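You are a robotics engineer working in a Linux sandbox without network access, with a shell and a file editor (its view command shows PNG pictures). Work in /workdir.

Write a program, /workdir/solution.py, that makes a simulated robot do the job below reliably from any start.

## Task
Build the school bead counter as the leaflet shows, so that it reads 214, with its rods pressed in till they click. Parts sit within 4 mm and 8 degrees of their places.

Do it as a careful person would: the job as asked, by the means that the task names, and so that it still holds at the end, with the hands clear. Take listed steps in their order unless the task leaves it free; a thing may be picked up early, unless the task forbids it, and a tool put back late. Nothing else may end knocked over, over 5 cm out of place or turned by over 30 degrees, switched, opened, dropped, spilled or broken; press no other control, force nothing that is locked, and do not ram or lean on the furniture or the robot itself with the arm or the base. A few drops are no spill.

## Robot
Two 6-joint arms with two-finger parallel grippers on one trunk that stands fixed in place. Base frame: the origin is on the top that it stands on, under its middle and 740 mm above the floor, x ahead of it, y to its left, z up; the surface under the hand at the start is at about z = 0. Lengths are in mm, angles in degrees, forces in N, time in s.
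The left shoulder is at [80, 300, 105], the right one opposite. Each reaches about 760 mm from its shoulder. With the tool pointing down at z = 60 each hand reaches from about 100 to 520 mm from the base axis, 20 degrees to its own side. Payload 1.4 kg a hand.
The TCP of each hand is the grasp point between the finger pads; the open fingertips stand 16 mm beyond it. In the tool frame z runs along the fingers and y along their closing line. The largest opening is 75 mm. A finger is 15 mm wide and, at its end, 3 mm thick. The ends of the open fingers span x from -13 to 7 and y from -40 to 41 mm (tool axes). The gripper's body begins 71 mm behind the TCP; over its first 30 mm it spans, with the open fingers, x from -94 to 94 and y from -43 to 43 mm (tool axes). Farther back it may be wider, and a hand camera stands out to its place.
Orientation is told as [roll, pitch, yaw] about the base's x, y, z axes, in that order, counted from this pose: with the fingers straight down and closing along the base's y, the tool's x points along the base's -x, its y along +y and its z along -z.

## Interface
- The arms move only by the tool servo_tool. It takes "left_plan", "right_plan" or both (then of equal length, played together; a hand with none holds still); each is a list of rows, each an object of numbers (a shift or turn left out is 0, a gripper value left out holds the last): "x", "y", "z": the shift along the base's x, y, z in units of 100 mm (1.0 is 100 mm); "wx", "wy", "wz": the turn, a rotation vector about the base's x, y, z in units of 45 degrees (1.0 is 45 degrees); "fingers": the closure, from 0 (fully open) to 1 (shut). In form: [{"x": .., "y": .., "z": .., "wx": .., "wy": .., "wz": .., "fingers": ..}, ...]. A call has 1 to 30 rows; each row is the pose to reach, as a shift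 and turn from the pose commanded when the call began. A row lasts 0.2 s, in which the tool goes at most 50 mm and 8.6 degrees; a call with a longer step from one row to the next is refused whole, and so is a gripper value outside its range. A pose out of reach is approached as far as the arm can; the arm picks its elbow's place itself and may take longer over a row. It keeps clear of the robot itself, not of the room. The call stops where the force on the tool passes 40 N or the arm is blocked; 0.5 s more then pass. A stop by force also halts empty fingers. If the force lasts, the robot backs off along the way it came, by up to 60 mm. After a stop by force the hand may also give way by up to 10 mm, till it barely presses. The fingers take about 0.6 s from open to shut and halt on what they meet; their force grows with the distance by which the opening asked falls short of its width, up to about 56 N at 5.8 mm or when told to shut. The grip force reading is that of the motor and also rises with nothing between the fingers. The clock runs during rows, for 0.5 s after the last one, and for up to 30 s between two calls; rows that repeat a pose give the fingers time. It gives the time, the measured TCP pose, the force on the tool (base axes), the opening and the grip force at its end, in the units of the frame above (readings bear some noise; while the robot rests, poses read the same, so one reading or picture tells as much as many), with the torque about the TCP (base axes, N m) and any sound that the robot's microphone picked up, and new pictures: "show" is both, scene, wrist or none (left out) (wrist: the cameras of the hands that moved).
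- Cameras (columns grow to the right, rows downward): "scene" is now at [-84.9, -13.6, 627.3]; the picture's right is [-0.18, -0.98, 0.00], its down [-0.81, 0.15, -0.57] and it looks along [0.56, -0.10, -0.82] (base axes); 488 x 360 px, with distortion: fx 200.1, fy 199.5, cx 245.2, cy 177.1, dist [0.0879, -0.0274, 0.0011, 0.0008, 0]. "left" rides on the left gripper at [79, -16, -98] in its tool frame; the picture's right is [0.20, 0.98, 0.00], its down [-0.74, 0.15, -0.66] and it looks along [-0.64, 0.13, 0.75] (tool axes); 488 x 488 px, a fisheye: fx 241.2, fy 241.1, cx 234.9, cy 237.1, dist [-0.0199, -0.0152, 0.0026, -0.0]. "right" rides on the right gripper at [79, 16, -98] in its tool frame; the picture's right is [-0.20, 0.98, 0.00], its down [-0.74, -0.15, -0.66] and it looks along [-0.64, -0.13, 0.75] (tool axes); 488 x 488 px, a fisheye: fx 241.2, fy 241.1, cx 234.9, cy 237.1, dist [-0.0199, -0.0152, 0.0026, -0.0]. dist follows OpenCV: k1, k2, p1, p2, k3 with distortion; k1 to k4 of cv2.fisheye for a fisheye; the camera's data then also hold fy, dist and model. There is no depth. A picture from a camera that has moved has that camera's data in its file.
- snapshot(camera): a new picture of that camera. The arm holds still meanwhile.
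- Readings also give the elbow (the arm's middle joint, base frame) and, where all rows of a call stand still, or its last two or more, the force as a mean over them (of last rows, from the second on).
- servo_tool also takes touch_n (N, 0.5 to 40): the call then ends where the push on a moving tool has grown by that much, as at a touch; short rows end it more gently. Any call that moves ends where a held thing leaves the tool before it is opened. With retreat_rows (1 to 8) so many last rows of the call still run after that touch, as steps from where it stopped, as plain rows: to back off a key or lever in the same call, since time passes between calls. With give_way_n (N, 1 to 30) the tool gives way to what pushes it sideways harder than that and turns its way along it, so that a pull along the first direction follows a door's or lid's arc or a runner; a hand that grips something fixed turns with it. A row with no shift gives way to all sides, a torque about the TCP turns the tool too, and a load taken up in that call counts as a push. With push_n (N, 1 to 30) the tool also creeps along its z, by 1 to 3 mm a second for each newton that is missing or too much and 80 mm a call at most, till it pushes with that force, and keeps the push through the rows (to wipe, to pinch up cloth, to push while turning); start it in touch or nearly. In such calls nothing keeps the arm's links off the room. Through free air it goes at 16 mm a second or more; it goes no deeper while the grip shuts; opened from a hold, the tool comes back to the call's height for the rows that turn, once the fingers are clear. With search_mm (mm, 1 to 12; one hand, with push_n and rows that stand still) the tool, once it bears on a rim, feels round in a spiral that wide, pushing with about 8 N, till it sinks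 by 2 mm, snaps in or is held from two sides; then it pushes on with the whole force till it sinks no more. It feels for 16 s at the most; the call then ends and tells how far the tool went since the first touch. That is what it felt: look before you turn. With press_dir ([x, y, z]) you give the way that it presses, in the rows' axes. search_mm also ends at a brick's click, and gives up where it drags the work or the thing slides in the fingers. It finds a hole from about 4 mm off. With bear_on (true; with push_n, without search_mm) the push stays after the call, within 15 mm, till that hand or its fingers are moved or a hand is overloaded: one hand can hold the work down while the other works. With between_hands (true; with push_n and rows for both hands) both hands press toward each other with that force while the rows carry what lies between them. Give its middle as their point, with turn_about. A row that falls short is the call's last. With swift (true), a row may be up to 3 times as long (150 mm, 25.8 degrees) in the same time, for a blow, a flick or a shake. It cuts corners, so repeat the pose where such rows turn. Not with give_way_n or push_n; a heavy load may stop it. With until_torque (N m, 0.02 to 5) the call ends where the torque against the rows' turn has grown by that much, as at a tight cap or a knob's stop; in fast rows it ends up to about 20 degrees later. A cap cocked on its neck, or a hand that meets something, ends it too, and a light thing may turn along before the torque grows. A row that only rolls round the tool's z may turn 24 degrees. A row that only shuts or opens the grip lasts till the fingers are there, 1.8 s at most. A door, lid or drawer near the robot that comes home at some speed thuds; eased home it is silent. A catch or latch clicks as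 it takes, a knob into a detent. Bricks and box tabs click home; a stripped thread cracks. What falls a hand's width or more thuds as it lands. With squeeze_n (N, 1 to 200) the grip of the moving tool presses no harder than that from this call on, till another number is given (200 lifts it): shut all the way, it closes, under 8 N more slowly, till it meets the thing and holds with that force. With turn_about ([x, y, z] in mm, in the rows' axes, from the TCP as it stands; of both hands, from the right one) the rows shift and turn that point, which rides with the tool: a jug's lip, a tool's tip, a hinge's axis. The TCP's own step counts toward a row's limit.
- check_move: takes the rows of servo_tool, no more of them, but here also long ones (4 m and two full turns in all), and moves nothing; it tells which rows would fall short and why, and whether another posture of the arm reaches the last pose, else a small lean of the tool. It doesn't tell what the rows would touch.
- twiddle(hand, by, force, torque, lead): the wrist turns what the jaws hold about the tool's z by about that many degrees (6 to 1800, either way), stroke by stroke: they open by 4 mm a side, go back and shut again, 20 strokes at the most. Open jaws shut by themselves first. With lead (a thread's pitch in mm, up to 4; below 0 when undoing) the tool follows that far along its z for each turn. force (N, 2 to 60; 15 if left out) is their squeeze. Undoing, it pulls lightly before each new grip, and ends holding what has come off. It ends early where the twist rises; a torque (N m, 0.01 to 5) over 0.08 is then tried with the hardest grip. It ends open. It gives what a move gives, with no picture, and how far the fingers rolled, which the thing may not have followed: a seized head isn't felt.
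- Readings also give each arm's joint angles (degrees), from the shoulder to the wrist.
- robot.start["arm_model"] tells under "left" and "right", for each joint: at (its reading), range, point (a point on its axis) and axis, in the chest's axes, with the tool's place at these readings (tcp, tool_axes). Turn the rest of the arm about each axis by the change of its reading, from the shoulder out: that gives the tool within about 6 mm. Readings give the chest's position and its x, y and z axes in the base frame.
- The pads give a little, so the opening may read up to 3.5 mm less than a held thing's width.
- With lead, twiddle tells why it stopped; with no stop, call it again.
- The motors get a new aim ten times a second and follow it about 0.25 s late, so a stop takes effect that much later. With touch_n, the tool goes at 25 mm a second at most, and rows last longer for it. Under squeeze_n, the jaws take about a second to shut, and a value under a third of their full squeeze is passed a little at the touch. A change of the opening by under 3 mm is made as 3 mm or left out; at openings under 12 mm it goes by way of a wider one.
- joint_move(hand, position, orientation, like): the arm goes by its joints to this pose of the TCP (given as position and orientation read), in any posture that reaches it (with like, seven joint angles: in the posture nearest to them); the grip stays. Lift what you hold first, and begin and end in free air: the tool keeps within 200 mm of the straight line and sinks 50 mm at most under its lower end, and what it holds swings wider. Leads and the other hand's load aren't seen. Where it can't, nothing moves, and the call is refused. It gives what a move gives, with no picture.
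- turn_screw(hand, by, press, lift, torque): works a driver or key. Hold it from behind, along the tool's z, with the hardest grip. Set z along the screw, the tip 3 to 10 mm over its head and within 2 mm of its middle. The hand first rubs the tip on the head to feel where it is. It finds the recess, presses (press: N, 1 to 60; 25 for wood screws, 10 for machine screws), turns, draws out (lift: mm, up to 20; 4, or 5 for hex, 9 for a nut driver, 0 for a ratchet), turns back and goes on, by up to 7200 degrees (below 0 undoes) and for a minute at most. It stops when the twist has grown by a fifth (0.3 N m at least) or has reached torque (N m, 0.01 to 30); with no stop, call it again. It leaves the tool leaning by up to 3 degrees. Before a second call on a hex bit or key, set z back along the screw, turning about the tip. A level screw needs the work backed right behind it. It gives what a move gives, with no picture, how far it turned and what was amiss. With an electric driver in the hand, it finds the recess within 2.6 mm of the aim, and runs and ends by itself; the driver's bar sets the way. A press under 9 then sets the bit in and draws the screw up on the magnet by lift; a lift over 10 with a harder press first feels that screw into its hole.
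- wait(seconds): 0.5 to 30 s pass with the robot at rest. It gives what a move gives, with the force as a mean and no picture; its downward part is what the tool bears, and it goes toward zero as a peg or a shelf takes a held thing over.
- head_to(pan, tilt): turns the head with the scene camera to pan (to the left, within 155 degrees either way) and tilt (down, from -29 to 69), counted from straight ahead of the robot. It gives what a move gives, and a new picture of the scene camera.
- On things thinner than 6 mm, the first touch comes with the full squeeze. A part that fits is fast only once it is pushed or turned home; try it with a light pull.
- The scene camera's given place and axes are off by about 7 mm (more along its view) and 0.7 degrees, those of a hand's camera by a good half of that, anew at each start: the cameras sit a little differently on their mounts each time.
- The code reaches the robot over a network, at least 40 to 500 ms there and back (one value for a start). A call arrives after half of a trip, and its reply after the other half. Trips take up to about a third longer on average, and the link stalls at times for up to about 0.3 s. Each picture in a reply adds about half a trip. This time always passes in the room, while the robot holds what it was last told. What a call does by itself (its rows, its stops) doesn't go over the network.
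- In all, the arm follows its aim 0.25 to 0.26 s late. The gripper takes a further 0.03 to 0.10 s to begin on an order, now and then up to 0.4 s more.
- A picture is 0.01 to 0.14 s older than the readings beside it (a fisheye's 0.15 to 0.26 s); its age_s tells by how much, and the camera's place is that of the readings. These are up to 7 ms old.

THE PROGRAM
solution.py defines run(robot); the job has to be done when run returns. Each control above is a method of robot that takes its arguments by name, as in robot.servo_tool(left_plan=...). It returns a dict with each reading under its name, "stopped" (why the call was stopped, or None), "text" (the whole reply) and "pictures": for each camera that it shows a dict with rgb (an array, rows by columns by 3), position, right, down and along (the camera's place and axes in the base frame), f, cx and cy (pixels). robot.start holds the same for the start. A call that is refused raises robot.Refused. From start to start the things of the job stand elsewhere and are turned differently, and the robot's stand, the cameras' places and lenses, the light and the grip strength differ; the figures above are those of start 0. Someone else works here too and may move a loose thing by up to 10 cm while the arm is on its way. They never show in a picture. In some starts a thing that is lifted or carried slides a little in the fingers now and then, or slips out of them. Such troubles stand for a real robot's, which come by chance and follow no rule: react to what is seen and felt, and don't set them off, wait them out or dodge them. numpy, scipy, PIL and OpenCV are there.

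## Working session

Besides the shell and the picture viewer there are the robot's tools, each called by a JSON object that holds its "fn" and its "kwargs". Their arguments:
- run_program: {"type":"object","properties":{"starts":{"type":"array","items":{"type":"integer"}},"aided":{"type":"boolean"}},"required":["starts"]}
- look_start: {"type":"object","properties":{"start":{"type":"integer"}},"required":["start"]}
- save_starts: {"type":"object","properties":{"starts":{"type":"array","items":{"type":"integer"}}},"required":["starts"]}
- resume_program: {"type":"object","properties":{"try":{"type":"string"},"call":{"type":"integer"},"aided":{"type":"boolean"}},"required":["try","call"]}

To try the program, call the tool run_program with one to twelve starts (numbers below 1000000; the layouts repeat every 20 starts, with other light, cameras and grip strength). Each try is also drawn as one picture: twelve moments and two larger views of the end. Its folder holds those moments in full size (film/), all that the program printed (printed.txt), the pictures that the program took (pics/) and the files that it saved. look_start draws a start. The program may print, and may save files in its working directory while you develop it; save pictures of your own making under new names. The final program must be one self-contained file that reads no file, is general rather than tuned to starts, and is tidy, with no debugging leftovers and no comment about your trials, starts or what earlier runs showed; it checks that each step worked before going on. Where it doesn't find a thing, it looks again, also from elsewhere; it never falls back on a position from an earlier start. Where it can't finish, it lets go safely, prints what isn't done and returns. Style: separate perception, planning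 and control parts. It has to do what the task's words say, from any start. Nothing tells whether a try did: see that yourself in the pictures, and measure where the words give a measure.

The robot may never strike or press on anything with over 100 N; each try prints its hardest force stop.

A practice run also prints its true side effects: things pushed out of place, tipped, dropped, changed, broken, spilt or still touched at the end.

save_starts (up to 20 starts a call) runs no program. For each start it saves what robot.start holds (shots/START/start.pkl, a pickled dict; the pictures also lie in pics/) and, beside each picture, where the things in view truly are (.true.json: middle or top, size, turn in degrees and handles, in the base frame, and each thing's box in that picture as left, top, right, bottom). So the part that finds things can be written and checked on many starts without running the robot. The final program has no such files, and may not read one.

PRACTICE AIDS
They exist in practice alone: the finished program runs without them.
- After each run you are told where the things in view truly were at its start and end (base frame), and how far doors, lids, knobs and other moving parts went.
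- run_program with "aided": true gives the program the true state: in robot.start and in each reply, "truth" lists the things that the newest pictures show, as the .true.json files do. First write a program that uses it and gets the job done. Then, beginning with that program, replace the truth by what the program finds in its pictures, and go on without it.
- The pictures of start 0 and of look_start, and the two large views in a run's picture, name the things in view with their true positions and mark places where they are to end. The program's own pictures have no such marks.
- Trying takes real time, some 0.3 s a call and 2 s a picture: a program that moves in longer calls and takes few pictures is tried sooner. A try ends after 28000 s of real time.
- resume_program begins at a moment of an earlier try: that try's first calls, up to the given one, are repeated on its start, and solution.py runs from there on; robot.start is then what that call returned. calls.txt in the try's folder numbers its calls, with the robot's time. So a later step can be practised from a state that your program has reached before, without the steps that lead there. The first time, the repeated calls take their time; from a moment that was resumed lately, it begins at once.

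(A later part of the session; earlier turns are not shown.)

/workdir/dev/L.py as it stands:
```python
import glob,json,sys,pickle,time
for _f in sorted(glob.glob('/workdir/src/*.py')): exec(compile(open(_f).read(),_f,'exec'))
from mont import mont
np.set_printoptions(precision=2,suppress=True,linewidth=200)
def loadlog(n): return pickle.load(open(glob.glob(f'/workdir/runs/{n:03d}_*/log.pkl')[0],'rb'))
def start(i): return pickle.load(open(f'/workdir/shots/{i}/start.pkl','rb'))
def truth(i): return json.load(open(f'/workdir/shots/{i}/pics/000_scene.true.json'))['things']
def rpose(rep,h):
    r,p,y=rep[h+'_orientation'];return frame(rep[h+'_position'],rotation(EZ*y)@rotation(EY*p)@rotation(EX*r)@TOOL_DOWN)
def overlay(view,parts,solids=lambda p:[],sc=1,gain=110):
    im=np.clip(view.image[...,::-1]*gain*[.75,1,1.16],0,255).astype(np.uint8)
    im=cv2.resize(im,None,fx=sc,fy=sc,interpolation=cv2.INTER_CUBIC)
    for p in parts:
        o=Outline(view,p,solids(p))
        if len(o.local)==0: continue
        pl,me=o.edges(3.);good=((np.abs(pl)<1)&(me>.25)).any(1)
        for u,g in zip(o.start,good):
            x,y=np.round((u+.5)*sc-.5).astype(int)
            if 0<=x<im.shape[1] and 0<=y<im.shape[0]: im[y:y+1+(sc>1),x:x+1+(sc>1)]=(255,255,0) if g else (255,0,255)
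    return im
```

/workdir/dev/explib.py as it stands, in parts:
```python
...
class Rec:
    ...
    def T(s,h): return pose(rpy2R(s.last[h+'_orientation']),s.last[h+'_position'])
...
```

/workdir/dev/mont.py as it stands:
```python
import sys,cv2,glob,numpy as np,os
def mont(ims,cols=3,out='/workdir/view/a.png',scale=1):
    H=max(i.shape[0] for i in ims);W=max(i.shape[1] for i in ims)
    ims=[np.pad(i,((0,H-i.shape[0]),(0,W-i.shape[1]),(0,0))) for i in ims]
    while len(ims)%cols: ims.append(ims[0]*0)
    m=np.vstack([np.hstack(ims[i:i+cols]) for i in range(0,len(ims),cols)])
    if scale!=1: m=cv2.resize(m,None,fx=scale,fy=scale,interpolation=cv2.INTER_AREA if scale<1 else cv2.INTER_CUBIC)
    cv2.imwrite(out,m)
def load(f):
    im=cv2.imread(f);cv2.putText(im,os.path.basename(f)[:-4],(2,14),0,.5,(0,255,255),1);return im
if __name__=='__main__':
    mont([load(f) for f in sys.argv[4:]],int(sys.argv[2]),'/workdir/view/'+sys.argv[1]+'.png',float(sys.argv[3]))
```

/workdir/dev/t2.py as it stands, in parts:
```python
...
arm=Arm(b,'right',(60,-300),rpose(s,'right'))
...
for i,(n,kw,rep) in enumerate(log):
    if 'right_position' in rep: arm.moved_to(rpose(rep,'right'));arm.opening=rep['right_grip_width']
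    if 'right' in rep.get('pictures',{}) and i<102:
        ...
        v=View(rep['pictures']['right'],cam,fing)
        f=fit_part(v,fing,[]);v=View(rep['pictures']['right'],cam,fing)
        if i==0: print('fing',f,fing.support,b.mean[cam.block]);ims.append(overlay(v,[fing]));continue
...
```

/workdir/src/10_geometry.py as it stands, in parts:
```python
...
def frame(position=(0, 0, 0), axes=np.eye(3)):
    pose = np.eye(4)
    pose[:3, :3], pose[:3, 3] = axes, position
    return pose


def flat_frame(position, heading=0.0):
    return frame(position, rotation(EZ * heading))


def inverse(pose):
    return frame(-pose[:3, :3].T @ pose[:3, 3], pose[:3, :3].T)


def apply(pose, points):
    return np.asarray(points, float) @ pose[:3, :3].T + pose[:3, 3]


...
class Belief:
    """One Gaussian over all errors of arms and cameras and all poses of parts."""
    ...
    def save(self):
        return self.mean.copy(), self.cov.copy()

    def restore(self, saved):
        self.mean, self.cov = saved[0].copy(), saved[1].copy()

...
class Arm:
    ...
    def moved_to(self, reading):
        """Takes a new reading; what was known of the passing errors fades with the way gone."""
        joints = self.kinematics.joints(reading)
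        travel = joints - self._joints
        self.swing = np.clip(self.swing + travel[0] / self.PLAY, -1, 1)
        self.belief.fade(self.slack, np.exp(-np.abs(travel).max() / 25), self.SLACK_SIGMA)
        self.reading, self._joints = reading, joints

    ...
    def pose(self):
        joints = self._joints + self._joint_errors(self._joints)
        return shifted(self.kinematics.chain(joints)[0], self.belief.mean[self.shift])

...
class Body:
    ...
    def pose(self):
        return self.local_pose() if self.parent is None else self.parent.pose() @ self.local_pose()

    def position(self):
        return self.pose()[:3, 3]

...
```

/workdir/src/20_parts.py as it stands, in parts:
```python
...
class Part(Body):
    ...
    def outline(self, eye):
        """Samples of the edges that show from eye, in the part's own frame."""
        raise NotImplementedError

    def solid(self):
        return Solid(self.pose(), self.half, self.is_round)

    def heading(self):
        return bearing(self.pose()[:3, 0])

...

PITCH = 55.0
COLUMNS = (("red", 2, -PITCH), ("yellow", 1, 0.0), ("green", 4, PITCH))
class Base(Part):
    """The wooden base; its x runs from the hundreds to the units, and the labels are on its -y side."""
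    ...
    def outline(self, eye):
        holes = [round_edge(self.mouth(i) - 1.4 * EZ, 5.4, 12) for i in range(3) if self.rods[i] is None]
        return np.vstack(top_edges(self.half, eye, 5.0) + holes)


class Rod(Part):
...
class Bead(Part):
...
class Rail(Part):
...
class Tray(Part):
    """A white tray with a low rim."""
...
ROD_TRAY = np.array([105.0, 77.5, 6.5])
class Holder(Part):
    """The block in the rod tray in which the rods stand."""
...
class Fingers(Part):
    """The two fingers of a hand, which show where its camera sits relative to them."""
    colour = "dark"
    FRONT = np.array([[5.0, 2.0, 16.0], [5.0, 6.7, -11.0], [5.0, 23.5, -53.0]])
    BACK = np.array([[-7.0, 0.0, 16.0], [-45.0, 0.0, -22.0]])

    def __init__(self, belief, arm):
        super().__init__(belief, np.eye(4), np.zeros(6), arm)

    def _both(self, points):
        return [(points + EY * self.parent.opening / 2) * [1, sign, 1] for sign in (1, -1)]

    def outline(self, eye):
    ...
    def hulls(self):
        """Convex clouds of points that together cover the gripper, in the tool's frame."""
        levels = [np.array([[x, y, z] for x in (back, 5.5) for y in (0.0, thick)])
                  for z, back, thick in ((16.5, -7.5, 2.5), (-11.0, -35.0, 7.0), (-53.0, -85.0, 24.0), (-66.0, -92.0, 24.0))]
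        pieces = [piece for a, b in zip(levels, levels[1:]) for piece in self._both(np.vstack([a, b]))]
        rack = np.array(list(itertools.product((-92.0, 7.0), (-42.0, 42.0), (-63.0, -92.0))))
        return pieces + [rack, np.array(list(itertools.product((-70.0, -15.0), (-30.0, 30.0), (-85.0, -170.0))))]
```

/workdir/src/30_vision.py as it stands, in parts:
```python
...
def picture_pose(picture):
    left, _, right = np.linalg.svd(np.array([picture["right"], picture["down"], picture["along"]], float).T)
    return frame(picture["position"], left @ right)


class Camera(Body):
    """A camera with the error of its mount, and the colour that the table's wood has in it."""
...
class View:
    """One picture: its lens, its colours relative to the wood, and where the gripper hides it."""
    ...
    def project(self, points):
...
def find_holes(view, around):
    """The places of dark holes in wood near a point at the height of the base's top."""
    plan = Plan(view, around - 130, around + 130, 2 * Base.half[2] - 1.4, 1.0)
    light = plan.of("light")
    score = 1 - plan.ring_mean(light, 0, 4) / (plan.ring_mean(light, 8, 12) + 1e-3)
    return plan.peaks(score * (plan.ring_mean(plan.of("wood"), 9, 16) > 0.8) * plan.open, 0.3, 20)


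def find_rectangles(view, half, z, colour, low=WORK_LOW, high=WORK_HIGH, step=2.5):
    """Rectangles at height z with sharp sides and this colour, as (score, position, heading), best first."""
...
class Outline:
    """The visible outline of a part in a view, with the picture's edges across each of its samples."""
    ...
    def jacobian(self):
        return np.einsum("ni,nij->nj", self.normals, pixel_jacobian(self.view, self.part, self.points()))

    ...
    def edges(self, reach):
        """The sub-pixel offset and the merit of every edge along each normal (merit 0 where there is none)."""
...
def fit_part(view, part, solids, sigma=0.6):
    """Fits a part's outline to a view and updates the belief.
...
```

View /workdir/view/t2a.png

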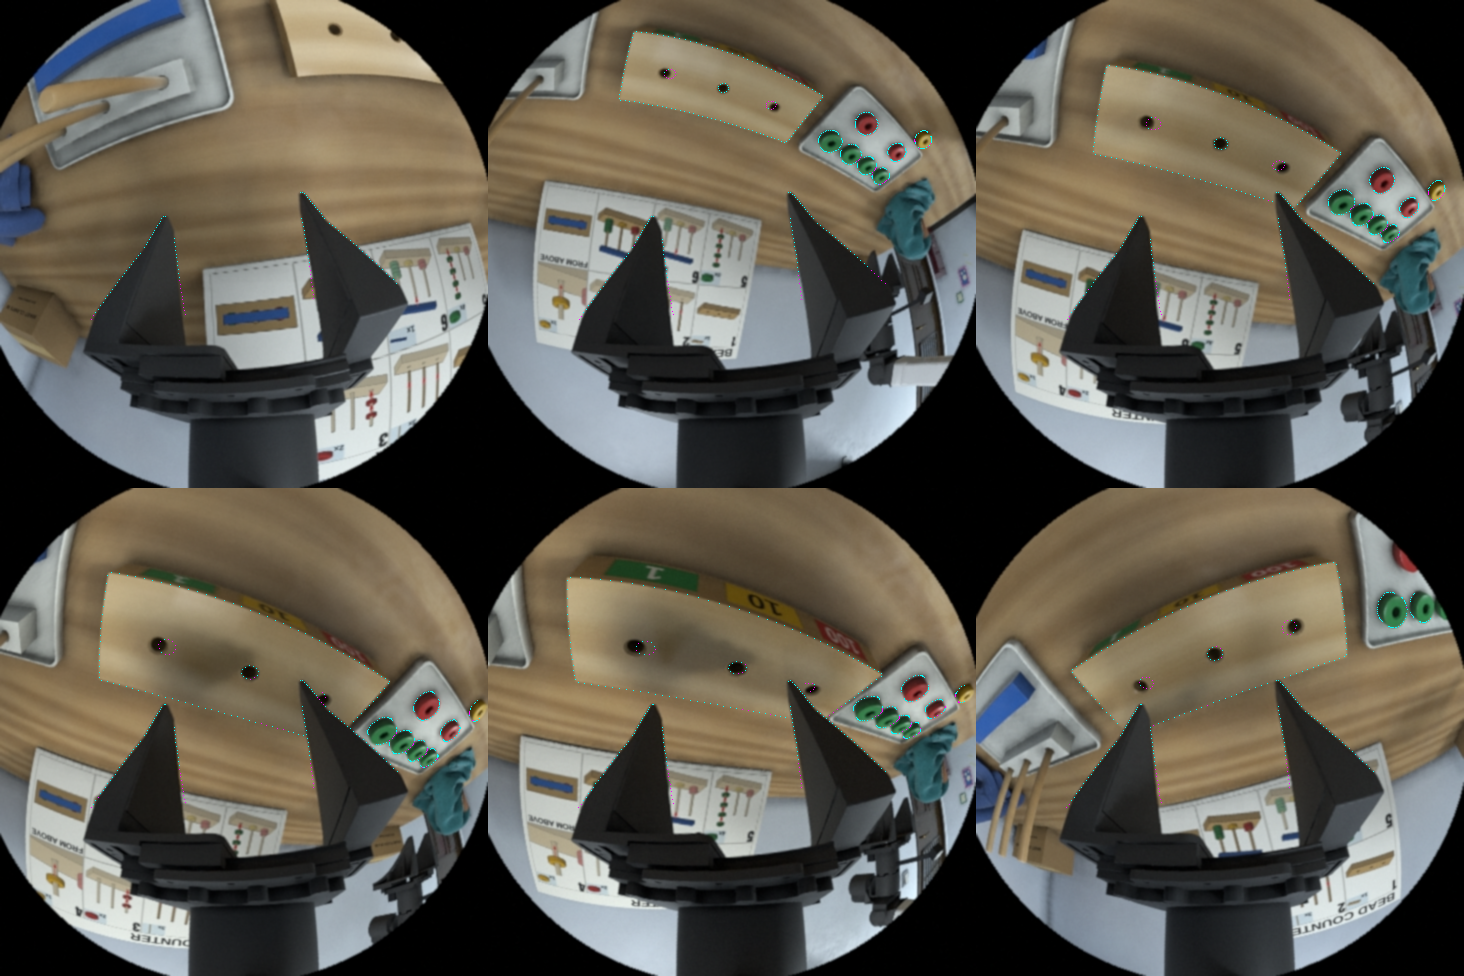

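```bash
cd /workdir/dev; cat >> t2.py <<'EOF'
for i,(n,kw,rep) in enumerate(log):
    if 'right_position' in rep: arm.moved_to(rpose(rep,'right'))
    if i==8:
        v=View(rep['pictures']['right'],cam,fing);fit_part(v,base,[]);cv2.imwrite('/workdir/view/z.png',overlay(v,[base,fing]+beads,sc=3)[150:1150])
EOF
python3 t2.py >/dev/null; cat calib.py | head -80
```

```text
from lib import *
from scipy.optimize import least_squares
def blobs(c):
    rgb=cv2.GaussianBlur(c.rgb,(0,0),.7);hsv=cv2.cvtColor(rgb,cv2.COLOR_RGB2HSV).astype(float);H,S,V=hsv[...,0]*2,hsv[...,1]/255,hsv[...,2]
    out=[]
    for name,m in [('red',((H<12)|(H>340))&(S>.45)&(V>40)),('green',(H>110)&(H<160)&(S>.35)&(V>25)),('yellow',(H>38)&(H<60)&(S>.62)&(V>60))]:
        cs,_=cv2.findContours(m.astype(np.uint8),cv2.RETR_EXTERNAL,cv2.CHAIN_APPROX_NONE)
        for k in cs:
            a=cv2.contourArea(k)
            if a>60 and a/cv2.contourArea(cv2.convexHull(k))>.9:
                M=cv2.moments(k);out.append((name,np.array([M['m10'],M['m01']])/M['m00']))
    g=rgb.astype(np.float32).mean(2);bg=cv2.morphologyEx(g,cv2.MORPH_CLOSE,cv2.getStructuringElement(2,(25,25)))
    n,lab,st,ce=cv2.connectedComponentsWithStats(((g<.6*bg)&(bg>50)).astype(np.uint8))
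    for i in range(1,n):
        x,y,w,h,a=st[i]
        if 12<a<500 and a>.6*w*h and max(w,h)<2*min(w,h):
            ring=cv2.dilate((lab==i).astype(np.uint8),np.ones((7,7)))>cv2.dilate((lab==i).astype(np.uint8),np.ones((4,4)))
            if ((H[ring]>20)&(H[ring]<50)&(S[ring]<.62)&(S[ring]>.15)).mean()>.9: out.append(('hole',ce[i]))
    return out
def upd(T,x): return pose(rv(x[3:6])@T[:3,:3],T[:3,3]+x[:3])
def edges(img,uv,n,reach):
    s=np.arange(-reach-1,reach+1.01,.5);t=np.c_[-n[:,1],n[:,0]];prof=0
    for o in(-1.5,0,1.5):
        p=uv[:,None]+s[None,:,None]*n[:,None]+o*t[:,None]
        prof=prof+cv2.remap(img,p[...,0].astype(np.float32),p[...,1].astype(np.float32),cv2.INTER_CUBIC)/3
    g=np.linalg.norm(prof[:,2:]-prof[:,:-2],axis=2);s=s[1:-1]
    k=np.argmax((g*np.exp(-.5*(s/reach)**2))[:,1:-1],1)+1;i=np.arange(len(k));a,b,c=g[i,k-1],g[i,k],g[i,k+1]
    off=s[k]+.5*np.clip(.5*(a-c)/np.minimum(a-2*b+c,-1e-6),-1,1)
    return off,b*((b>=a)&(b>=c))
def valid_mask(c):
    g=cv2.GaussianBlur(c.rgb,(0,0),1).astype(int);m=(g.max(2)<75)&(g.max(2)-g.min(2)<14)
    m=cv2.morphologyEx(m.astype(np.uint8),cv2.MORPH_OPEN,np.ones((9,9)))
    return cv2.dilate(m,np.ones((11,11)))==0
BEAD=np.vstack([circle([0,0,z],r,48) for r,z in[(15.5,6.5),(16.6,6),(17,5),(17,-5),(16.6,-6),(15.5,-6.5)]])
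def fit_true(c,things,init=None):
    pts=[];
    for t in things:
        if t['name']=='bead counter base':
            B=pose(Rz(t['yaw']),t['centre']);pts+=[('hole',B[:3,:3]@[x,0,13.7]+B[:3,3]) for x in(-55,0,55)]
        elif t['name'].endswith(' bead'): pts.append((t['name'].split()[0],np.array(t['centre'])-[0,0,.5]))
    P=np.array([p for _,p in pts]);bl=blobs(c);best=None;rng=np.random.default_rng(0)
    if len(bl)<3 and init is None: return None
    U=np.array([u for _,u in bl]);same=np.array([[a==b for b,_ in bl] for a,_ in pts])
    for tr in range(30 if init is None else 0):
        x=np.r_[rng.normal(0,4,3),rng.normal(0,.05,3)]
        for gate in(25,10,5):
            D=np.linalg.norm(c.proj(P,upd(c.T0,x))[:,None]-U[None],axis=2)+1e3*~same
            j=D.argmin(1);ok=(D.min(1)<gate)&(D.argmin(0)[j]==np.arange(len(P)))
            if ok.sum()<2: break
            x=least_squares(lambda x:np.r_[(c.proj(P[ok],upd(c.T0,x))-U[j[ok]]).ravel(),x[:3]/10,x[3:]/.07],x,x_scale=[1]*3+[.01]*3).x
        sc=np.exp(-(D.min(1)/2.5)**2).sum()
        if best is None or sc>best[0]: best=(sc,x)
    x=best[1] if init is None else np.r_[init[:3,3]-c.T0[:3,3],logR(init[:3,:3]@c.T0[:3,:3].T)];img=cv2.GaussianBlur(np.sqrt(c.rgb.astype(np.float32)*255),(0,0),.6);vm=valid_mask(c)
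    k=[B[:3,:3]@[sx*100,sy*40,15]+B[:3,3] for sx,sy in[(1,1),(-1,1),(-1,-1),(1,-1)]]
    E=np.vstack([seg(k[i],k[(i+1)%4],[42,18][i%2])[1:-1] for i in range(4)]);Tn=np.vstack([[(k[(i+1)%4]-k[i])/200]*[40,16][i%2] for i in range(4)])
    a=np.linspace(0,2*np.pi,16,endpoint=False);dirs=np.c_[np.cos(a),np.sin(a)]
    beads=[p+BEAD for n,p in pts if n!='hole'];holes=[circle(p,5.4,48) for n,p in pts if n=='hole']
    for reach in(8,6,5,4,3,2,2):
        T=upd(c.T0,x);uv=c.proj(E,T);d=c.proj(E+Tn,T)-uv;d/=np.linalg.norm(d,axis=1)[:,None];N=[np.c_[-d[:,1],d[:,0]]];UV=[uv];X=[E];gid=[np.zeros(len(E))]
        for gi,b in enumerate(beads+holes):
            u=c.proj(b,T);j=(u@dirs.T).argmax(0);UV.append(u[j]);N.append(dirs);X.append(b[j]);gid.append(np.full(16,gi+1))
        UV,N,X,gid=np.vstack(UV),np.vstack(N),np.vstack(X),np.concatenate(gid).astype(int)
        off,st=edges(img,UV,N,reach);ij=np.clip(np.round(UV).astype(int),0,487)
        ok=vm[ij[:,1],ij[:,0]]&(st>2.5)&(np.abs(UV-244).max(1)<240)&(np.linalg.norm(UV-c.c,axis=1)<240)
        tgt=(UV*N).sum(1)+off
        f=lambda x:((c.proj(X[ok],upd(c.T0,x))*N[ok]).sum(1)-tgt[ok])
        r=least_squares(lambda x:np.r_[f(x)/.4,x[:3]/10,x[3:]/.07],x,x_scale=[1]*3+[.01]*3,loss='cauchy');x=r.x
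    c.T=upd(c.T0,x);res=f(x);cov=np.linalg.inv(r.jac.T@r.jac)
    c.dbg=(UV[ok]+off[ok,None]*N[ok],res,gid[ok])
    return x,ok.sum(),np.median(abs(res)),np.sqrt(np.diag(cov))
if __name__=='__main__':
    log=loadlog(3);S=shots(log,'right');things=json.load(open('../shots/14/pics/000_scene.true.json'))['things'];out=[];ims=[]
    for i,n,c,l in S[:20]:
        r=fit_true(c,things)
        if r is None: continue
        x,m,res,sd=r;Tt=pose(rpy2R(l['right_orientation']),l['right_position']);Ttrue=c.T@inv(c.T0)@Tt
        print(i,np.array(l['right_joint angles'])[J],'dTCP',Ttrue[:3,3]-Tt[:3,3],'rot',np.degrees(x[3:]),m,round(res,2),sd[:3].max().round(2),np.degrees(sd[3:]).max().round(2), [round(np.median(c.dbg[1][c.dbg[2]==g]),1) for g in range(11) if (c.dbg[2]==g).sum()>8 and i in(6,8)])
        out.append((np.array(l['right_joint angles'])[J],c.T0,c.T,Tt,sd))
        im=c.rgb[...,::-1].copy()
        for cu in truth_curves(things): draw(im,c.proj(cu))
```

View /workdir/view/z.png

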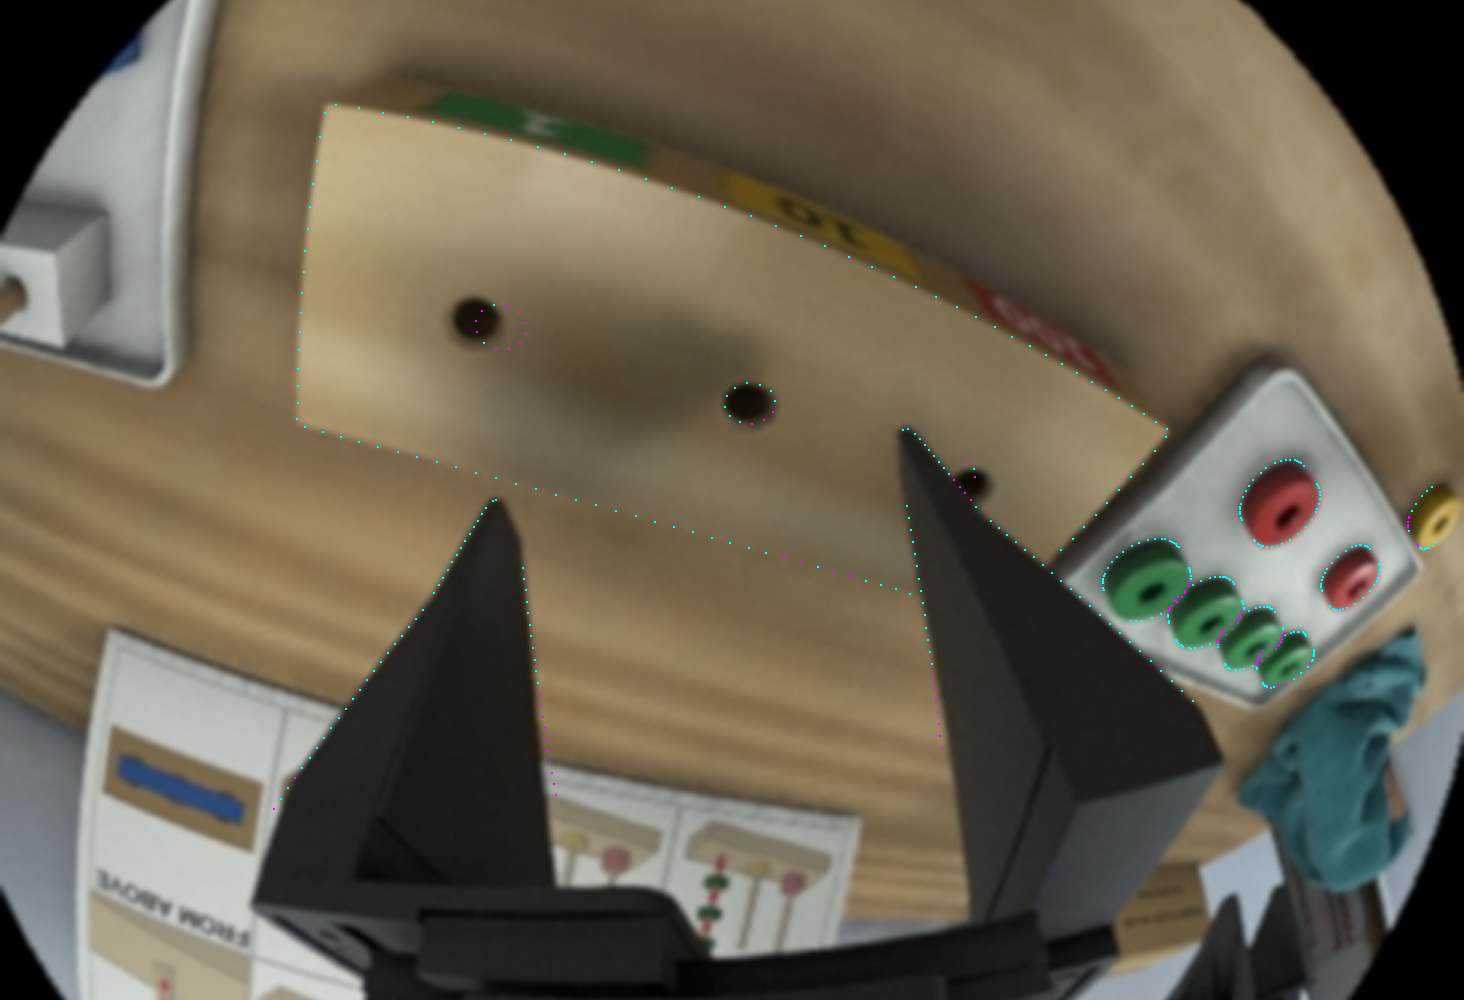

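```bash
cd /workdir/dev; cat > t3.py <<'EOF'
from L import *
log=loadlog(3);T=truth(14);cal=pickle.load(open('cal14.pkl','rb'));cal2=pickle.load(open('cal14b.pkl','rb'))
pics=[rep['pictures']['right'] for n,kw,rep in log if 'right' in rep.get('pictures',{})]
B=flat_frame([282,-141,15],-87)
ims=[]
for q,T0,Tc,Tt,sd in cal2:
    p=min(pics,key=lambda p:np.abs(picture_pose(p)-T0).sum())
    b=Belief();cam=Camera(b,Tc,[3]*3+[1]*3);v=View(p,cam);base=Base(b,B,[0]*6)
    beads=[Bead(t['name'].split()[0],b,frame(np.array(t['centre'])-[0,0,.5]),[.3,.3,0,0,0,0]) for t in T if t['name'].endswith(' bead')]
    h0=[apply(inverse(B),h)[:2] for h in find_holes(v,base.position())]
    r=fit_part(v,base,[])
    rb=[fit_part(v,x,[]) for x in beads];fit_part(v,base,[])
    h=[apply(inverse(B),h)[:2] for h in find_holes(v,base.position())]
    print(r,round(base.support,2),rb,b.mean[cam.block],[x for x in h0 if abs(x[1])<5],[x for x in h if abs(x[1])<5])
EOF
python3 t3.py
```

```text
True 0.88 [True, True, True, True, True, True, True] [-1.04 -0.46 -0.29  0.01 -0.26  0.16] [array([60.07, -0.14]), array([-60.07,   0.14]), array([0., 0.])] [array([-60.07,   0.14]), array([60.13,  0.85]), array([0., 0.])]
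True 0.84 [True, True, True, True, True, True, True] [-0.11 -0.39  0.08  0.03 -0.03  0.16] [array([-60.07,   0.14]), array([0., 0.]), array([60.07, -0.14])] [array([-60.07,   0.14]), array([0., 0.]), array([60.07, -0.14])]
True 0.79 [True, True, True, True, False, True, True] [ 0.22  0.21  0.56 -0.09  0.18  0.05] [array([0., 0.]), array([60.07, -0.14]), array([-60.07,   0.14]), array([-40.21,  -2.9 ])] [array([0., 0.]), array([60.07, -0.14]), array([-60.13,  -0.85]), array([-40.26,  -3.9 ])]
True 0.8 [True, True, False, False, False, False, True] [-0.16  0.1   0.14 -0.02  0.01 -0.03] [array([61.07, -0.2 ]), array([0., 0.]), array([-60.02,   1.14]), array([-39.95,   2.09])] [array([61.07, -0.2 ]), array([0., 0.]), array([-60.02,   1.14]), array([-39.95,   2.09])]
True 0.82 [None, None, None, None, None, True, True] [ 0.12 -0.53  0.33  0.1   0.11  0.04] [array([-60.07,   0.14]), array([0., 0.]), array([59.13,  0.91])] [array([-60.07,   0.14]), array([0., 0.]), array([59.13,  0.91])]
True 0.72 [None, None, None, None, None, None, None] [ 0.59 -0.73  0.75  0.2   0.28  0.05] [array([-1.  ,  0.05]), array([-60.02,   1.14]), array([60.07, -0.14])] [array([-1.  ,  0.05]), array([-60.02,   1.14]), array([60.07, -0.14])]
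True 0.75 [False, False, False, False, False, True, True] [ 2.48 -0.8   0.08  0.24  0.75  0.15] [array([-60.07,   0.14]), array([0., 0.]), array([60.13,  0.85])] [array([-60.07,   0.14]), array([ 1.  , -0.05]), array([60.13,  0.85])]
True 0.8 [False, True, False, False, False, False, False] [ 1.39 -0.32 -0.18  0.1   0.49 -0.  ] [array([0., 0.]), array([-59.97,   2.14]), array([59.08, -0.09])] [array([0., 0.]), array([-60.97,   2.19]), array([59.13,  0.91])]
True 0.78 [True, True, False, True, False, True, True] [ 0.15 -0.43  0.2   0.07  0.09  0.1 ] [array([0., 0.]), array([60.07, -0.14]), array([-60.07,   0.14])] [array([0., 0.]), array([60.07, -0.14]), array([-60.07,   0.14])]
True 0.82 [True, True, True, False, False, False, False] [-0.84  1.33  0.44 -0.32 -0.11 -0.09] [array([1.05, 0.95]), array([60.07, -0.14]), array([-59.08,   0.09]), array([-107.9 ,    4.65])] [array([60.13,  0.85]), array([0.05, 1.  ]), array([-59.08,   0.09]), array([-107.9 ,    4.65])]
True 0.81 [True, True, None, True, True, True, True] [ 0.48 -0.18  0.15  0.01  0.11  0.16] [array([-60.07,   0.14]), array([0., 0.]), array([60.13,  0.85]), array([-105.33,   -3.49])] [array([-60.07,   0.14]), array([0., 0.]), array([60.13,  0.85]), array([-105.33,   -3.49])]
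True 0.84 [True, True, True, True, True, True, True] [-0.42 -0.02 -0.12 -0.04 -0.1   0.11] [array([-60.07,   0.14]), array([0., 0.]), array([60.13,  0.85])] [array([-60.07,   0.14]), array([0., 0.]), array([60.13,  0.85])]
True 0.85 [True, True, False, True, True, True, True] [ 1.6  -1.9   1.99  0.1   0.53  0.13] [array([0., 0.]), array([60.07, -0.14]), array([-60.02,   1.14])] [array([ 1.  , -0.05]), array([61.13,  0.8 ]), array([-60.07,   0.14])]
True 0.87 [True, True, True, True, True, True, True] [-0.5   0.08  0.22 -0.07 -0.1   0.12] [array([0., 0.]), array([-60.07,   0.14]), array([60.07, -0.14])] [array([0., 0.]), array([-60.07,   0.14]), array([60.07, -0.14])]
True 0.84 [True, True, True, True, True, True, True] [-0.23  0.58  0.69 -0.16  0.04  0.  ] [array([0., 0.]), array([60.07, -0.14]), array([-59.08,   0.09])] [array([0., 0.]), array([60.07, -0.14]), array([-60.07,   0.14])]
True 0.84 [True, True, False, True, True, True, True] [-0.01 -0.36  0.12  0.03  0.01  0.11] [array([-60.07,   0.14]), array([0., 0.]), array([60.07, -0.14])] [array([-60.07,   0.14]), array([0., 0.]), array([60.07, -0.14])]
True 0.79 [True, True, True, True, True, True, True] [ 0.89 -1.44  3.56 -0.38  0.79 -0.1 ] [array([-60.07,   0.14])] [array([-57.08,  -0.01])]
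True 0.92 [False, True, False, True, True, True, True] [ 0.08 -0.03 -0.1   0.35 -0.1  -0.32] [array([-59.08,   0.09]), array([-104.01,    2.45])] [array([-60.07,   0.14]), array([-104.01,    2.45])]Traceback (most recent call last):
  File "/workdir/dev/t3.py", line 14, in <module>
    print(r,round(base.support,2),rb,b.mean[cam.block],[x for x in h0 if abs(x[1])<5],[x for x in h if abs(x[1])<5])
                  ^^^^^^^^^^^^
AttributeError: 'Base' object has no attribute 'support'
```

```bash
cd /workdir/dev; sed -i 's/^PITCH = 55.0/PITCH = 60.0/' ../src/20_parts.py; cat > t4.py <<'EOF'
from L import *
from scipy.optimize import least_squares
data=[]
for i in range(20):
    s=start(i)
    for h,f in(('left',(60,300)),('right',(60,-300))):
        b=Belief();arm=Arm(b,h,f,rpose(s,h));arm.opening=s[h+'_grip_width']
        cam=Camera(b,inverse(rpose(s,h))@picture_pose(s['pictures'][h]),[2.5]*3+[.4]*3,arm);fing=Fingers(b,arm)
        data.append((b,cam,fing,View(s['pictures'][h],cam,fing),b.save()))
def setp(p):
    Fingers.FRONT=np.array([[5,p[0],16],[p[1],p[2],-11],[p[3],p[4],-45]]);Fingers.BACK=np.array([[p[5],p[6],16],[p[7],p[8],-22]])
p=np.array([2,5,6.7,5,20.3,-7,0,-45,0.])
sig=np.array([1,1,2,2,3,2,.5,5,.5])
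p0=p.copy()
for it in range(7):
    setp(p);H=np.diag(1/sig**2);g=(p0-p)/sig**2;M=[];R=[];S=[]
    for b,cam,fing,v,pr in data:
        setp(p);b.restore(pr);r=fit_part(v,fing,[]);M.append(b.mean[cam.block].copy());S.append(fing.support)
        o=Outline(v,fing,[]);pl,me=o.edges(4.);k=np.argmax(me*np.exp(-.5*(pl/2)**2),1);rows=np.arange(len(k));miss=pl[rows,k];w=me[rows,k]/(1+(miss/.8)**2)**2/.6**2
        Jc=o.jacobian()[:,cam.block];Jp=[]
        n0=len(o.local)
        for j in range(len(p)):
            q=p.copy();q[j]+=1e-4;setp(q);loc=fing.outline(None)[:,0]
            Jp.append(np.sum((v.project(apply(fing.pose(),loc))-o.start)*o.normals,1)/1e-4)
        Jp=np.array(Jp).T;P=np.diag(1/np.array([2.5]*3+[.4]*3)**2)
        A=Jc.T@(Jc*w[:,None])+P;Bm=Jc.T@(Jp*w[:,None]);gc=Jc.T@(w*miss)-P@M[-1]
        H+=Jp.T@(Jp*w[:,None])-Bm.T@np.linalg.solve(A,Bm);g+=Jp.T@(w*miss)-Bm.T@np.linalg.solve(A,gc);R.append(np.where(w>.3,miss,np.nan))
    M=np.array(M);print(p,'sup',np.mean(S),np.min(S),'\n  L',M[::2].mean(0),M[::2].std(0),'\n  R',M[1::2].mean(0),M[1::2].std(0),M[29])
    p=p+np.linalg.solve(H,g)
print(np.nanmedian(R[::2],0));print(np.nanmedian(R[1::2],0));print(np.sqrt(np.diag(b.cov)[cam.block]))
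EOF
python3 t4.py 2>&1 | grep -v Warn
```

```text
[  2.    5.    6.7   5.   20.3  -7.    0.  -45.    0. ] sup 0.7918981481481481 0.4074074074074074 
  L [-4.35  0.97  2.33  0.06  0.67  0.03] [3.19 2.51 3.27 0.24 0.2  0.21] 
  R [-2.54 -0.82  2.33 -0.12  0.57 -0.05] [3.25 1.41 2.84 0.22 0.21 0.14] [-6.22 -0.35  4.53 -0.33  0.67 -0.18]
[  3.07   5.04   7.84   5.32  21.7   -6.62   0.25 -41.75   1.59] sup 0.948181818181818 0.6 
  L [-1.5   0.29  0.59 -0.06  0.09 -0.03] [3.33 2.61 3.44 0.25 0.2  0.23] 
  R [-0.08 -0.29  1.11 -0.01  0.02 -0.06] [3.63 1.51 3.23 0.19 0.18 0.18] [-3.51  0.13  2.98 -0.19  0.12 -0.24]
[  3.17   5.04   7.93   5.27  21.88  -6.84   0.2  -41.39   1.85] sup 0.9479545454545455 0.6 
  L [-1.24  0.22  0.38 -0.08  0.03 -0.03] [3.35 2.64 3.44 0.25 0.2  0.23] 
  R [ 0.24 -0.31  0.83  0.   -0.03 -0.1 ] [3.66 1.52 3.22 0.19 0.18 0.18] [-3.24  0.1   2.75 -0.2   0.07 -0.27]
[  3.17   5.06   7.9    5.25  21.88  -6.87   0.15 -41.3    1.89] sup 0.9479545454545455 0.6 
  L [-1.23  0.22  0.37 -0.08  0.03 -0.03] [3.35 2.64 3.44 0.25 0.2  0.23] 
  R [ 0.26 -0.34  0.79  0.   -0.04 -0.11] [3.66 1.52 3.23 0.19 0.18 0.18] [-3.23  0.09  2.75 -0.2   0.06 -0.27]
[  3.17   5.07   7.9    5.26  21.87  -6.91   0.14 -41.28   1.9 ] sup 0.9477272727272726 0.6 
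  L [-1.22  0.23  0.37 -0.08  0.03 -0.03] [3.36 2.63 3.42 0.25 0.2  0.23] 
  R [ 0.26 -0.35  0.8  -0.   -0.04 -0.12] [3.66 1.53 3.22 0.19 0.18 0.18] [-3.22  0.04  2.77 -0.21  0.06 -0.29]
[  3.17   5.07   7.91   5.26  21.87  -6.93   0.14 -41.28   1.91] sup 0.9475000000000001 0.6 
  L [-1.22  0.23  0.37 -0.08  0.03 -0.03] [3.35 2.64 3.43 0.25 0.2  0.23] 
  R [ 0.26 -0.35  0.79 -0.   -0.03 -0.11] [3.65 1.51 3.23 0.19 0.18 0.18] [-3.22  0.05  2.74 -0.21  0.07 -0.29]
[  3.17   5.08   7.89   5.25  21.88  -6.91   0.13 -41.26   1.91] sup 0.9472727272727275 0.6 
  L [-1.22  0.22  0.37 -0.08  0.03 -0.03] [3.35 2.62 3.44 0.25 0.21 0.23] 
  R [ 0.26 -0.34  0.79  0.   -0.03 -0.11] [3.66 1.53 3.23 0.18 0.18 0.18] [-3.22  0.06  2.78 -0.21  0.06 -0.28]
[ 0.   -0.    0.01 -0.02 -0.02 -0.   -0.01 -0.04 -0.   -0.04 -0.01 -0.04  0.03  0.08 -0.01  0.04 -0.01 -0.05 -0.    0.09  0.04  0.02  0.03 -0.03 -0.02  0.02  0.02  0.05  0.05  0.03  0.   -0.44 -0.31
 -0.22 -0.04 -0.01  0.09  0.2   0.33  0.19  0.09  0.14  0.13  0.09  0.08  0.04 -0.06 -0.02 -0.01 -0.11 -0.17 -0.21 -0.06  0.01 -0.02  0.04  0.03  0.01  0.04  0.04  0.04  0.02 -0.    0.    0.03  0.09
  0.07  0.04  0.    0.04 -0.1  -0.05 -0.08 -0.03 -0.07 -0.03  0.02 -0.01 -0.02  0.02 -0.02  0.   -0.02 -0.01  0.05  0.03 -0.4  -0.38 -0.12 -0.09  0.11  0.11  0.32  0.3   0.25  0.18  0.18  0.11  0.06
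  0.05 -0.01 -0.05 -0.09 -0.11 -0.24 -0.27 -0.11  0.04  0.07  0.09]
[-0.08 -0.07 -0.09  0.01 -0.01 -0.02 -0.03 -0.02  0.    0.01  0.02  0.07  0.01  0.   -0.   -0.1  -0.06 -0.03 -0.08 -0.02 -0.01 -0.01  0.01 -0.11 -0.01  0.05 -0.03  0.04  0.02  0.02 -0.02 -0.5  -0.32
 -0.26 -0.09 -0.04  0.15  0.28  0.33  0.2   0.23  0.14  0.09  0.1   0.04 -0.02 -0.04 -0.15 -0.13 -0.16 -0.17 -0.19 -0.05  0.01 -0.02  0.17  0.07  0.04  0.02  0.04  0.02  0.02  0.01  0.01 -0.01 -0.03
  0.02 -0.01  0.05 -0.03  0.    0.04 -0.02 -0.03 -0.01  0.01 -0.01 -0.04 -0.04 -0.03 -0.02 -0.06  0.01 -0.05 -0.08 -0.08 -0.4  -0.27  0.01  0.04  0.06  0.18  0.38  0.27  0.15  0.09  0.06  0.11  0.01
  0.01 -0.04 -0.05  0.   -0.02 -0.15 -0.19  0.03  0.14  0.19  0.14]
[0.3  0.62 0.38 0.13 0.17 0.23]
```

```bash
cd /workdir/dev; python3 - <<'EOF'
import re
f='/workdir/src/20_parts.py';s=open(f).read()
s=s.replace("FRONT = np.array([[5.0, 2.0, 16.0], [5.0, 6.7, -11.0], [5.0, 23.5, -53.0]])","FRONT = np.array([[5.0, 3.2, 16.0], [5.1, 7.9, -11.0], [5.2, 21.9, -45.0]])")
s=s.replace("BACK = np.array([[-7.0, 0.0, 16.0], [-45.0, 0.0, -22.0]])","BACK = np.array([[-6.9, 0.1, 16.0], [-41.3, 1.9, -22.0]])")
s=s.replace("((16.5, -7.5, 2.5), (-11.0, -35.0, 7.0), (-53.0, -85.0, 24.0), (-66.0, -92.0, 24.0))","((16.3, -7.3, 3.3), (-11.0, -32.0, 8.0), (-53.0, -72.0, 25.0), (-66.0, -88.0, 25.0))")
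open(f,'w').write(s)
f='t2.py';s=open(f).read()
s=s[:s.index("for i,(n,kw,rep) in enumerate(log):\n    if 'right_position' in rep: arm.moved_to(rpose(rep,'right'))\n    if i==8")]
s=s.replace("[2.5]*3+[.4]*3","[3.3]*3+[.4]*3").replace("f=fit_part(v,fing,[]);v=","f=fit_part(v,fing,[]) if i==0 else 0;v=")
s+='''
for i,(n,kw,rep) in enumerate(log):
    if 'right_position' in rep: arm.moved_to(rpose(rep,'right'))
    if i==103:
        v=View(rep['pictures']['right'],cam,fing);t0=time.time()
        r=find_rectangles(v,ROD_TRAY,13,'white',np.array([180,-480]),np.array([320,-240]),3.);print(r[:3],time.time()-t0)
        tray=Tray(ROD_TRAY,b,flat_frame([*r[0][1][:2],6.5],r[0][2]),[4,4,0,0,0,2]);print(fit_part(v,tray,[]),tray.support,tray.position(),tray.heading())
        r=find_rectangles(v,Rail.half,22,'blue',np.array([150,-480]),np.array([320,-240]),2.);print(r[:3],time.time()-t0)
        rail=Rail(b,flat_frame([*r[0][1][:2],13],r[0][2]),[4,4,.3,0,0,2]);print(fit_part(v,rail,[]),rail.support,rail.position(),rail.heading())
        hp=tray.pose()@frame([0,-40,10.5])
        holder=Holder(b,hp,[2,2,.3,0,0,1]);
        rods=[Rod(b,hp@frame([x,0,64]),[2.5,2.5,.5,1,1,0]) for x in(-55,0,55)]
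        parts=[tray,rail,holder]+rods;ims=[]
    if i in(103,106):
        v=View(rep['pictures']['right'],cam,fing)
        sol=lambda p:[o.solid() for o in parts if o is not p and o is not tray and not(o is holder and p is tray)]
        for p in parts: print(type(p).__name__,fit_part(v,p,sol(p)),p.support,p.position(),p.heading(),p.pose()[:3,2]*57.3,np.sqrt(np.diag(b.cov)[p.block]))
        ims.append(overlay(v,parts,sol,2)[:700])
mont(ims,2,'/workdir/view/z.png',1)
'''
open(f,'w').write(s)
EOF
python3 t2.py | tail -32
```

```text
     base [-9.71  7.06] -1.0 | [ 7.8 12.1 -4.1] [ 5.1  6.1 -2.9] [ 7.8 10.7 -2.1] [10.3 11.  -2.8] [ 7.4  6.4 -3.2] [ 8.7  8.5 -3.1] [ 5.8  4.  -2.8]
28 0 0.99  T0.99 T1.0 T1.0 T0.69 T0.88 T0.88 T0.83 T0.92 0.5s
     base [-9.88  7.03] -1.1 | [ 8.3 12.4 -4.3] [ 5.5  6.3 -3.1] [ 8.3 11.  -2.2] [10.9 11.2 -3. ] [ 7.8  6.6 -3.4] [ 9.2  8.7 -3.3] [ 6.1  4.1 -2.9]
30 0 0.99  T0.99 T1.0 T1.0 T0.75 T0.83 T0.89 T0.86 T0.94 0.5s
     base [-9.8  7.2] -1.1 | [ 8.2 12.6 -4.5] [ 5.4  6.4 -3.2] [ 8.1 11.1 -2.3] [10.8 11.5 -3.3] [ 7.7  6.8 -3.6] [ 9.1  8.9 -3.5] [ 6.1  4.2 -3. ]
32 0 0.99  T0.94 T1.0 T1.0 T0.52 T0.97 T0.86 T0.83 T0.92 0.5s
     base [-9.95  7.1 ] -1.1 | [ 8.5 12.8 -4.6] [ 5.6  6.6 -3.3] [ 8.4 11.4 -2.4] [11.1 11.6 -3.3] [ 8.   6.8 -3.6] [ 9.4  9.1 -3.5] [ 6.3  4.3 -3.1]
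34 0 0.99  T0.99 T1.0 T1.0 T0.73 T0.82 T0.88 T0.83 T0.92 0.5s
     base [-10.04   7.03] -1.2 | [ 8.8 13.2 -4.7] [ 5.8  6.7 -3.4] [ 8.6 11.7 -2.5] [11.5 11.9 -3.4] [ 8.3  7.  -3.7] [ 9.7  9.3 -3.6] [ 6.5  4.4 -3.1]
96 0 0.99  T1.0 T1.0 T1.0 F0.44 T1.0 T1.0 T0.98 T1.0 0.5s
     base [-10.15   6.7 ] -1.2 | [ 9.  13.1 -4.6] [ 5.9  6.6 -3.3] [ 8.8 11.5 -2.4] [11.4 11.3 -3.1] [ 8.   6.1 -3.1] [ 9.6  8.6 -3.2] [ 6.3  3.8 -2.6]
98 0 0.99  T0.93 T1.0 T0.79 F0.16 T0.95 T0.88 T0.86 T0.84 0.5s
     base [-10.35   6.25] -1.3 | [ 9.3 12.9 -4.5] [ 6.1  6.4 -3.1] [ 9.2 11.2 -2.2] [11.7 10.7 -2.7] [ 8.1  5.4 -2.6] [ 9.7  7.7 -2.6] [ 6.3  3.2 -2.1]
100 0 0.99 - T0.79 T1.0 F0.4 T1.0 T1.0 T1.0 T1.0 0.5s
     base [-10.49   5.78] -1.4 | [ 9.7 12.3 -4.1] [ 6.4  6.3 -2.9] [ 9.8 11.2 -2.1] [12.1 10.  -2.4] [ 8.3  5.  -2.3] [10.1  7.2 -2.4] [ 6.6  3.2 -2.2]
[-1.17 -1.21 -1.19  4.98 -1.77  0.55] [ -1.99  13.28 -10.1 ] [-0.03 -0.07 -0.21] [-3.22 -0.78  2.78 -0.46  0.11 -0.52]
[(np.float64(0.6283799252418254), array([ 258.43, -395.43,   13.  ]), np.float64(90.0)), (np.float64(0.22237674039468536), array([ 301.31, -465.5 ,   13.  ]), np.float64(33.0)), (np.float64(0.19006154408071618), array([ 219.27, -477.88,   13.  ]), np.float64(54.0))] 0.6212742328643799
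True 0.927536231884058 [ 257.26 -394.11    6.5 ] 90.66504260209254
[(np.float64(0.6500467028940689), array([ 225.57, -394.57,   22.  ]), np.float64(90.0)), (np.float64(0.5839439298604474), array([ 226.23, -411.1 ,   22.  ]), np.float64(93.0)), (np.float64(0.3233521155090728), array([ 266.02, -411.59,   22.  ]), np.float64(51.0))] 1.561438798904419
True 0.9734513274336283 [ 225.33 -394.4    12.82] 90.6734304118531
Tray True 0.9841269841269841 [ 256.98 -394.26    6.5 ] 90.6936188319064 [ 0.   0.  57.3] [2.57 2.59 0.   0.   0.   0.46]
Rail True 0.9734513274336283 [ 225.18 -394.45   12.67] 90.6711182816612 [ 0.   0.  57.3] [2.56 2.58 0.29 0.   0.   0.45]
Holder True 1.0 [ 296.88 -393.69   16.93] 90.67680385492876 [ 0.   0.  57.3] [1.58 1.59 0.28 0.   0.   0.42]
Rod True 0.8089887640449438 [ 297.41 -447.8    80.98] 90.69935703416353 [ 0.09  0.24 57.3 ] [1.48 1.5  0.48 0.69 0.58 0.  ]
Rod True 0.8314606741573034 [ 296.78 -393.02   80.97] 90.6992582179145 [ 0.09  0.13 57.3 ] [1.36 1.28 0.48 0.46 0.69 0.  ]
Rod True 0.6404494382022472 [ 296.25 -338.49   80.95] 90.69811172322005 [-0.35  0.34 57.3 ] [1.41 1.09 0.49 0.18 0.83 0.  ]
Tray True 1.0 [ 257.26 -395.      6.5 ] 90.68505767377029 [ 0.   0.  57.3] [1.12 1.12 0.   0.   0.   0.4 ]
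Rail True 1.0 [ 225.6  -395.23   12.6 ] 90.56232189311655 [ 0.   0.  57.3] [1.11 1.18 0.25 0.   0.   0.39]
Holder True 1.0 [ 297.13 -394.38   16.82] 90.60860959439819 [ 0.   0.  57.3] [1.11 1.1  0.26 0.   0.   0.4 ]
Rod True 0.7733333333333333 [ 297.53 -448.22   80.88] 90.6992738238935 [ 0.07  0.18 57.3 ] [1.29 1.27 0.47 0.65 0.52 0.  ]
Rod True 0.7865168539325843 [ 296.88 -393.16   81.06] 90.69914392698685 [ 0.07 -0.02 57.3 ] [1.23 1.15 0.47 0.41 0.6  0.  ]
Rod True 0.6404494382022472 [ 296.91 -338.54   80.82] 90.69792679056052 [-0.72  0.19 57.3 ] [1.34 1.09 0.47 0.15 0.73 0.  ]
```

```bash
cd /workdir/dev; cat > t5.py <<'EOF'
from L import *
log=loadlog(3);T=truth(14);cal2=pickle.load(open('cal14b.pkl','rb'))
pics=[rep['pictures']['right'] for n,kw,rep in log if 'right' in rep.get('pictures',{})]
B=flat_frame([282,-141,15],-87);ims=[]
for k,(q,T0,Tc,Tt,sd) in enumerate(cal2):
    p=min(pics,key=lambda p:np.abs(picture_pose(p)-T0).sum())
    b=Belief();cam=Camera(b,Tc,[3]*3+[1]*3);v=View(p,cam);base=Base(b,B,[.3,.3,0,0,0,.3])
    beads=[Bead(t['name'].split()[0],b,frame(np.array(t['centre'])-[0,0,.5]),[.3,.3,0,0,0,0]) for t in T if t['name'].endswith(' bead')]
    for x in beads: x.least_support=0.
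    r=fit_part(v,base,[]);res=[]
    for x in beads: fit_part(v,x,[o.solid() for o in beads if o is not x],1.5)
    for x in beads:
        o=Outline(v,x,[o.solid() for o in beads if o is not x])
        if len(o.local)<30: continue
        pl,me=o.edges(4.);j=np.argmax(me*np.exp(-.5*(pl/2)**2),1);rows=np.arange(len(j));m=pl[rows,j][me[rows,j]>.3]
        res.append((x.colour[0],round(float(np.median(m)),2),int(np.linalg.norm(x.position()-v.eye()))))
    print(k,res)
    if k in(16,17): ims.append(overlay(v,beads,sc=4)[250:1050,500:1500])
mont(ims,1,'/workdir/view/z.png',1)
EOF
python3 t5.py 2>&1 | tail -20
```

```text
  ret = ret.dtype.type(ret / rcount)
0 [('r', -0.33, 427), ('r', -0.45, 354), ('y', -0.32, 450), ('g', -0.26, 456), ('g', -0.3, 418), ('g', -0.32, 383), ('g', -0.43, 350)]
1 [('r', -0.33, 389), ('r', -0.45, 308), ('y', -0.73, 414), ('g', -0.24, 419), ('g', -0.07, 378), ('g', -0.47, 339), ('g', -0.46, 302)]
2 [('r', -0.49, 367), ('r', -0.53, 282), ('g', -0.46, 397), ('g', -0.3, 354), ('g', -0.51, 313), ('g', -0.55, 274)]
3 [('r', -0.77, 368), ('r', -0.53, 279), ('g', -0.41, 401), ('g', -0.25, 357), ('g', 0.0, 314), ('g', -0.57, 273)]
4 [('g', -0.46, 243)]
5 []
6 [('r', nan, 411), ('r', nan, 325), ('y', nan, 443), ('g', -0.26, 435), ('g', -0.16, 391), ('g', -0.22, 348), ('g', -0.59, 307)]
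7 [('r', -0.66, 417), ('r', -0.69, 334), ('y', nan, 456), ('g', nan, 389), ('g', nan, 347), ('g', -0.49, 306)]
8 [('r', -0.48, 375), ('r', -0.5, 292), ('y', -0.36, 401), ('g', -0.22, 405), ('g', -0.33, 363), ('g', -0.47, 322), ('g', -0.55, 284)]
9 [('r', -0.23, 407), ('r', -0.57, 328), ('y', -0.88, 426), ('g', nan, 441), ('g', nan, 402), ('g', nan, 364), ('g', nan, 329)]
10 [('r', -0.33, 381), ('r', -0.46, 302), ('g', -0.25, 405), ('g', -0.18, 364), ('g', -0.27, 324), ('g', -0.4, 288)]
11 [('r', -0.34, 315), ('r', -0.48, 243), ('y', 0.33, 339), ('g', -0.39, 347), ('g', -0.3, 309), ('g', -0.31, 274), ('g', -0.49, 244)]
12 [('r', -0.37, 455), ('r', -0.5, 375), ('y', -0.66, 480), ('g', -0.2, 483), ('g', -0.31, 442), ('g', -0.42, 403), ('g', -0.47, 366)]
13 [('r', -0.34, 414), ('r', -0.48, 338), ('y', -0.46, 437), ('g', -0.3, 443), ('g', -0.22, 404), ('g', -0.35, 367), ('g', -0.43, 333)]
14 [('r', -0.32, 401), ('r', -0.46, 320), ('g', -0.19, 434), ('g', -0.29, 393), ('g', -0.32, 353), ('g', -0.48, 317)]
15 [('r', -0.33, 388), ('r', -0.46, 308), ('y', -0.57, 414), ('g', -0.31, 419), ('g', -0.12, 378), ('g', -0.31, 338), ('g', -0.42, 302)]
16 [('r', -0.31, 258), ('r', -0.59, 200), ('y', -0.44, 277), ('g', -0.52, 291), ('g', -0.51, 259), ('g', -0.43, 232), ('g', -0.56, 212)]
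17 [('r', -0.13, 221), ('r', -0.68, 153), ('y', -1.14, 242), ('g', -0.59, 259), ('g', -0.71, 222), ('g', -0.56, 191), ('g', -0.7, 168)]
18 [('r', -0.42, 217), ('r', -0.48, 172), ('y', -0.18, 238), ('g', -0.29, 247), ('g', -0.23, 218), ('g', -0.28, 197), ('g', -0.15, 186)]
```

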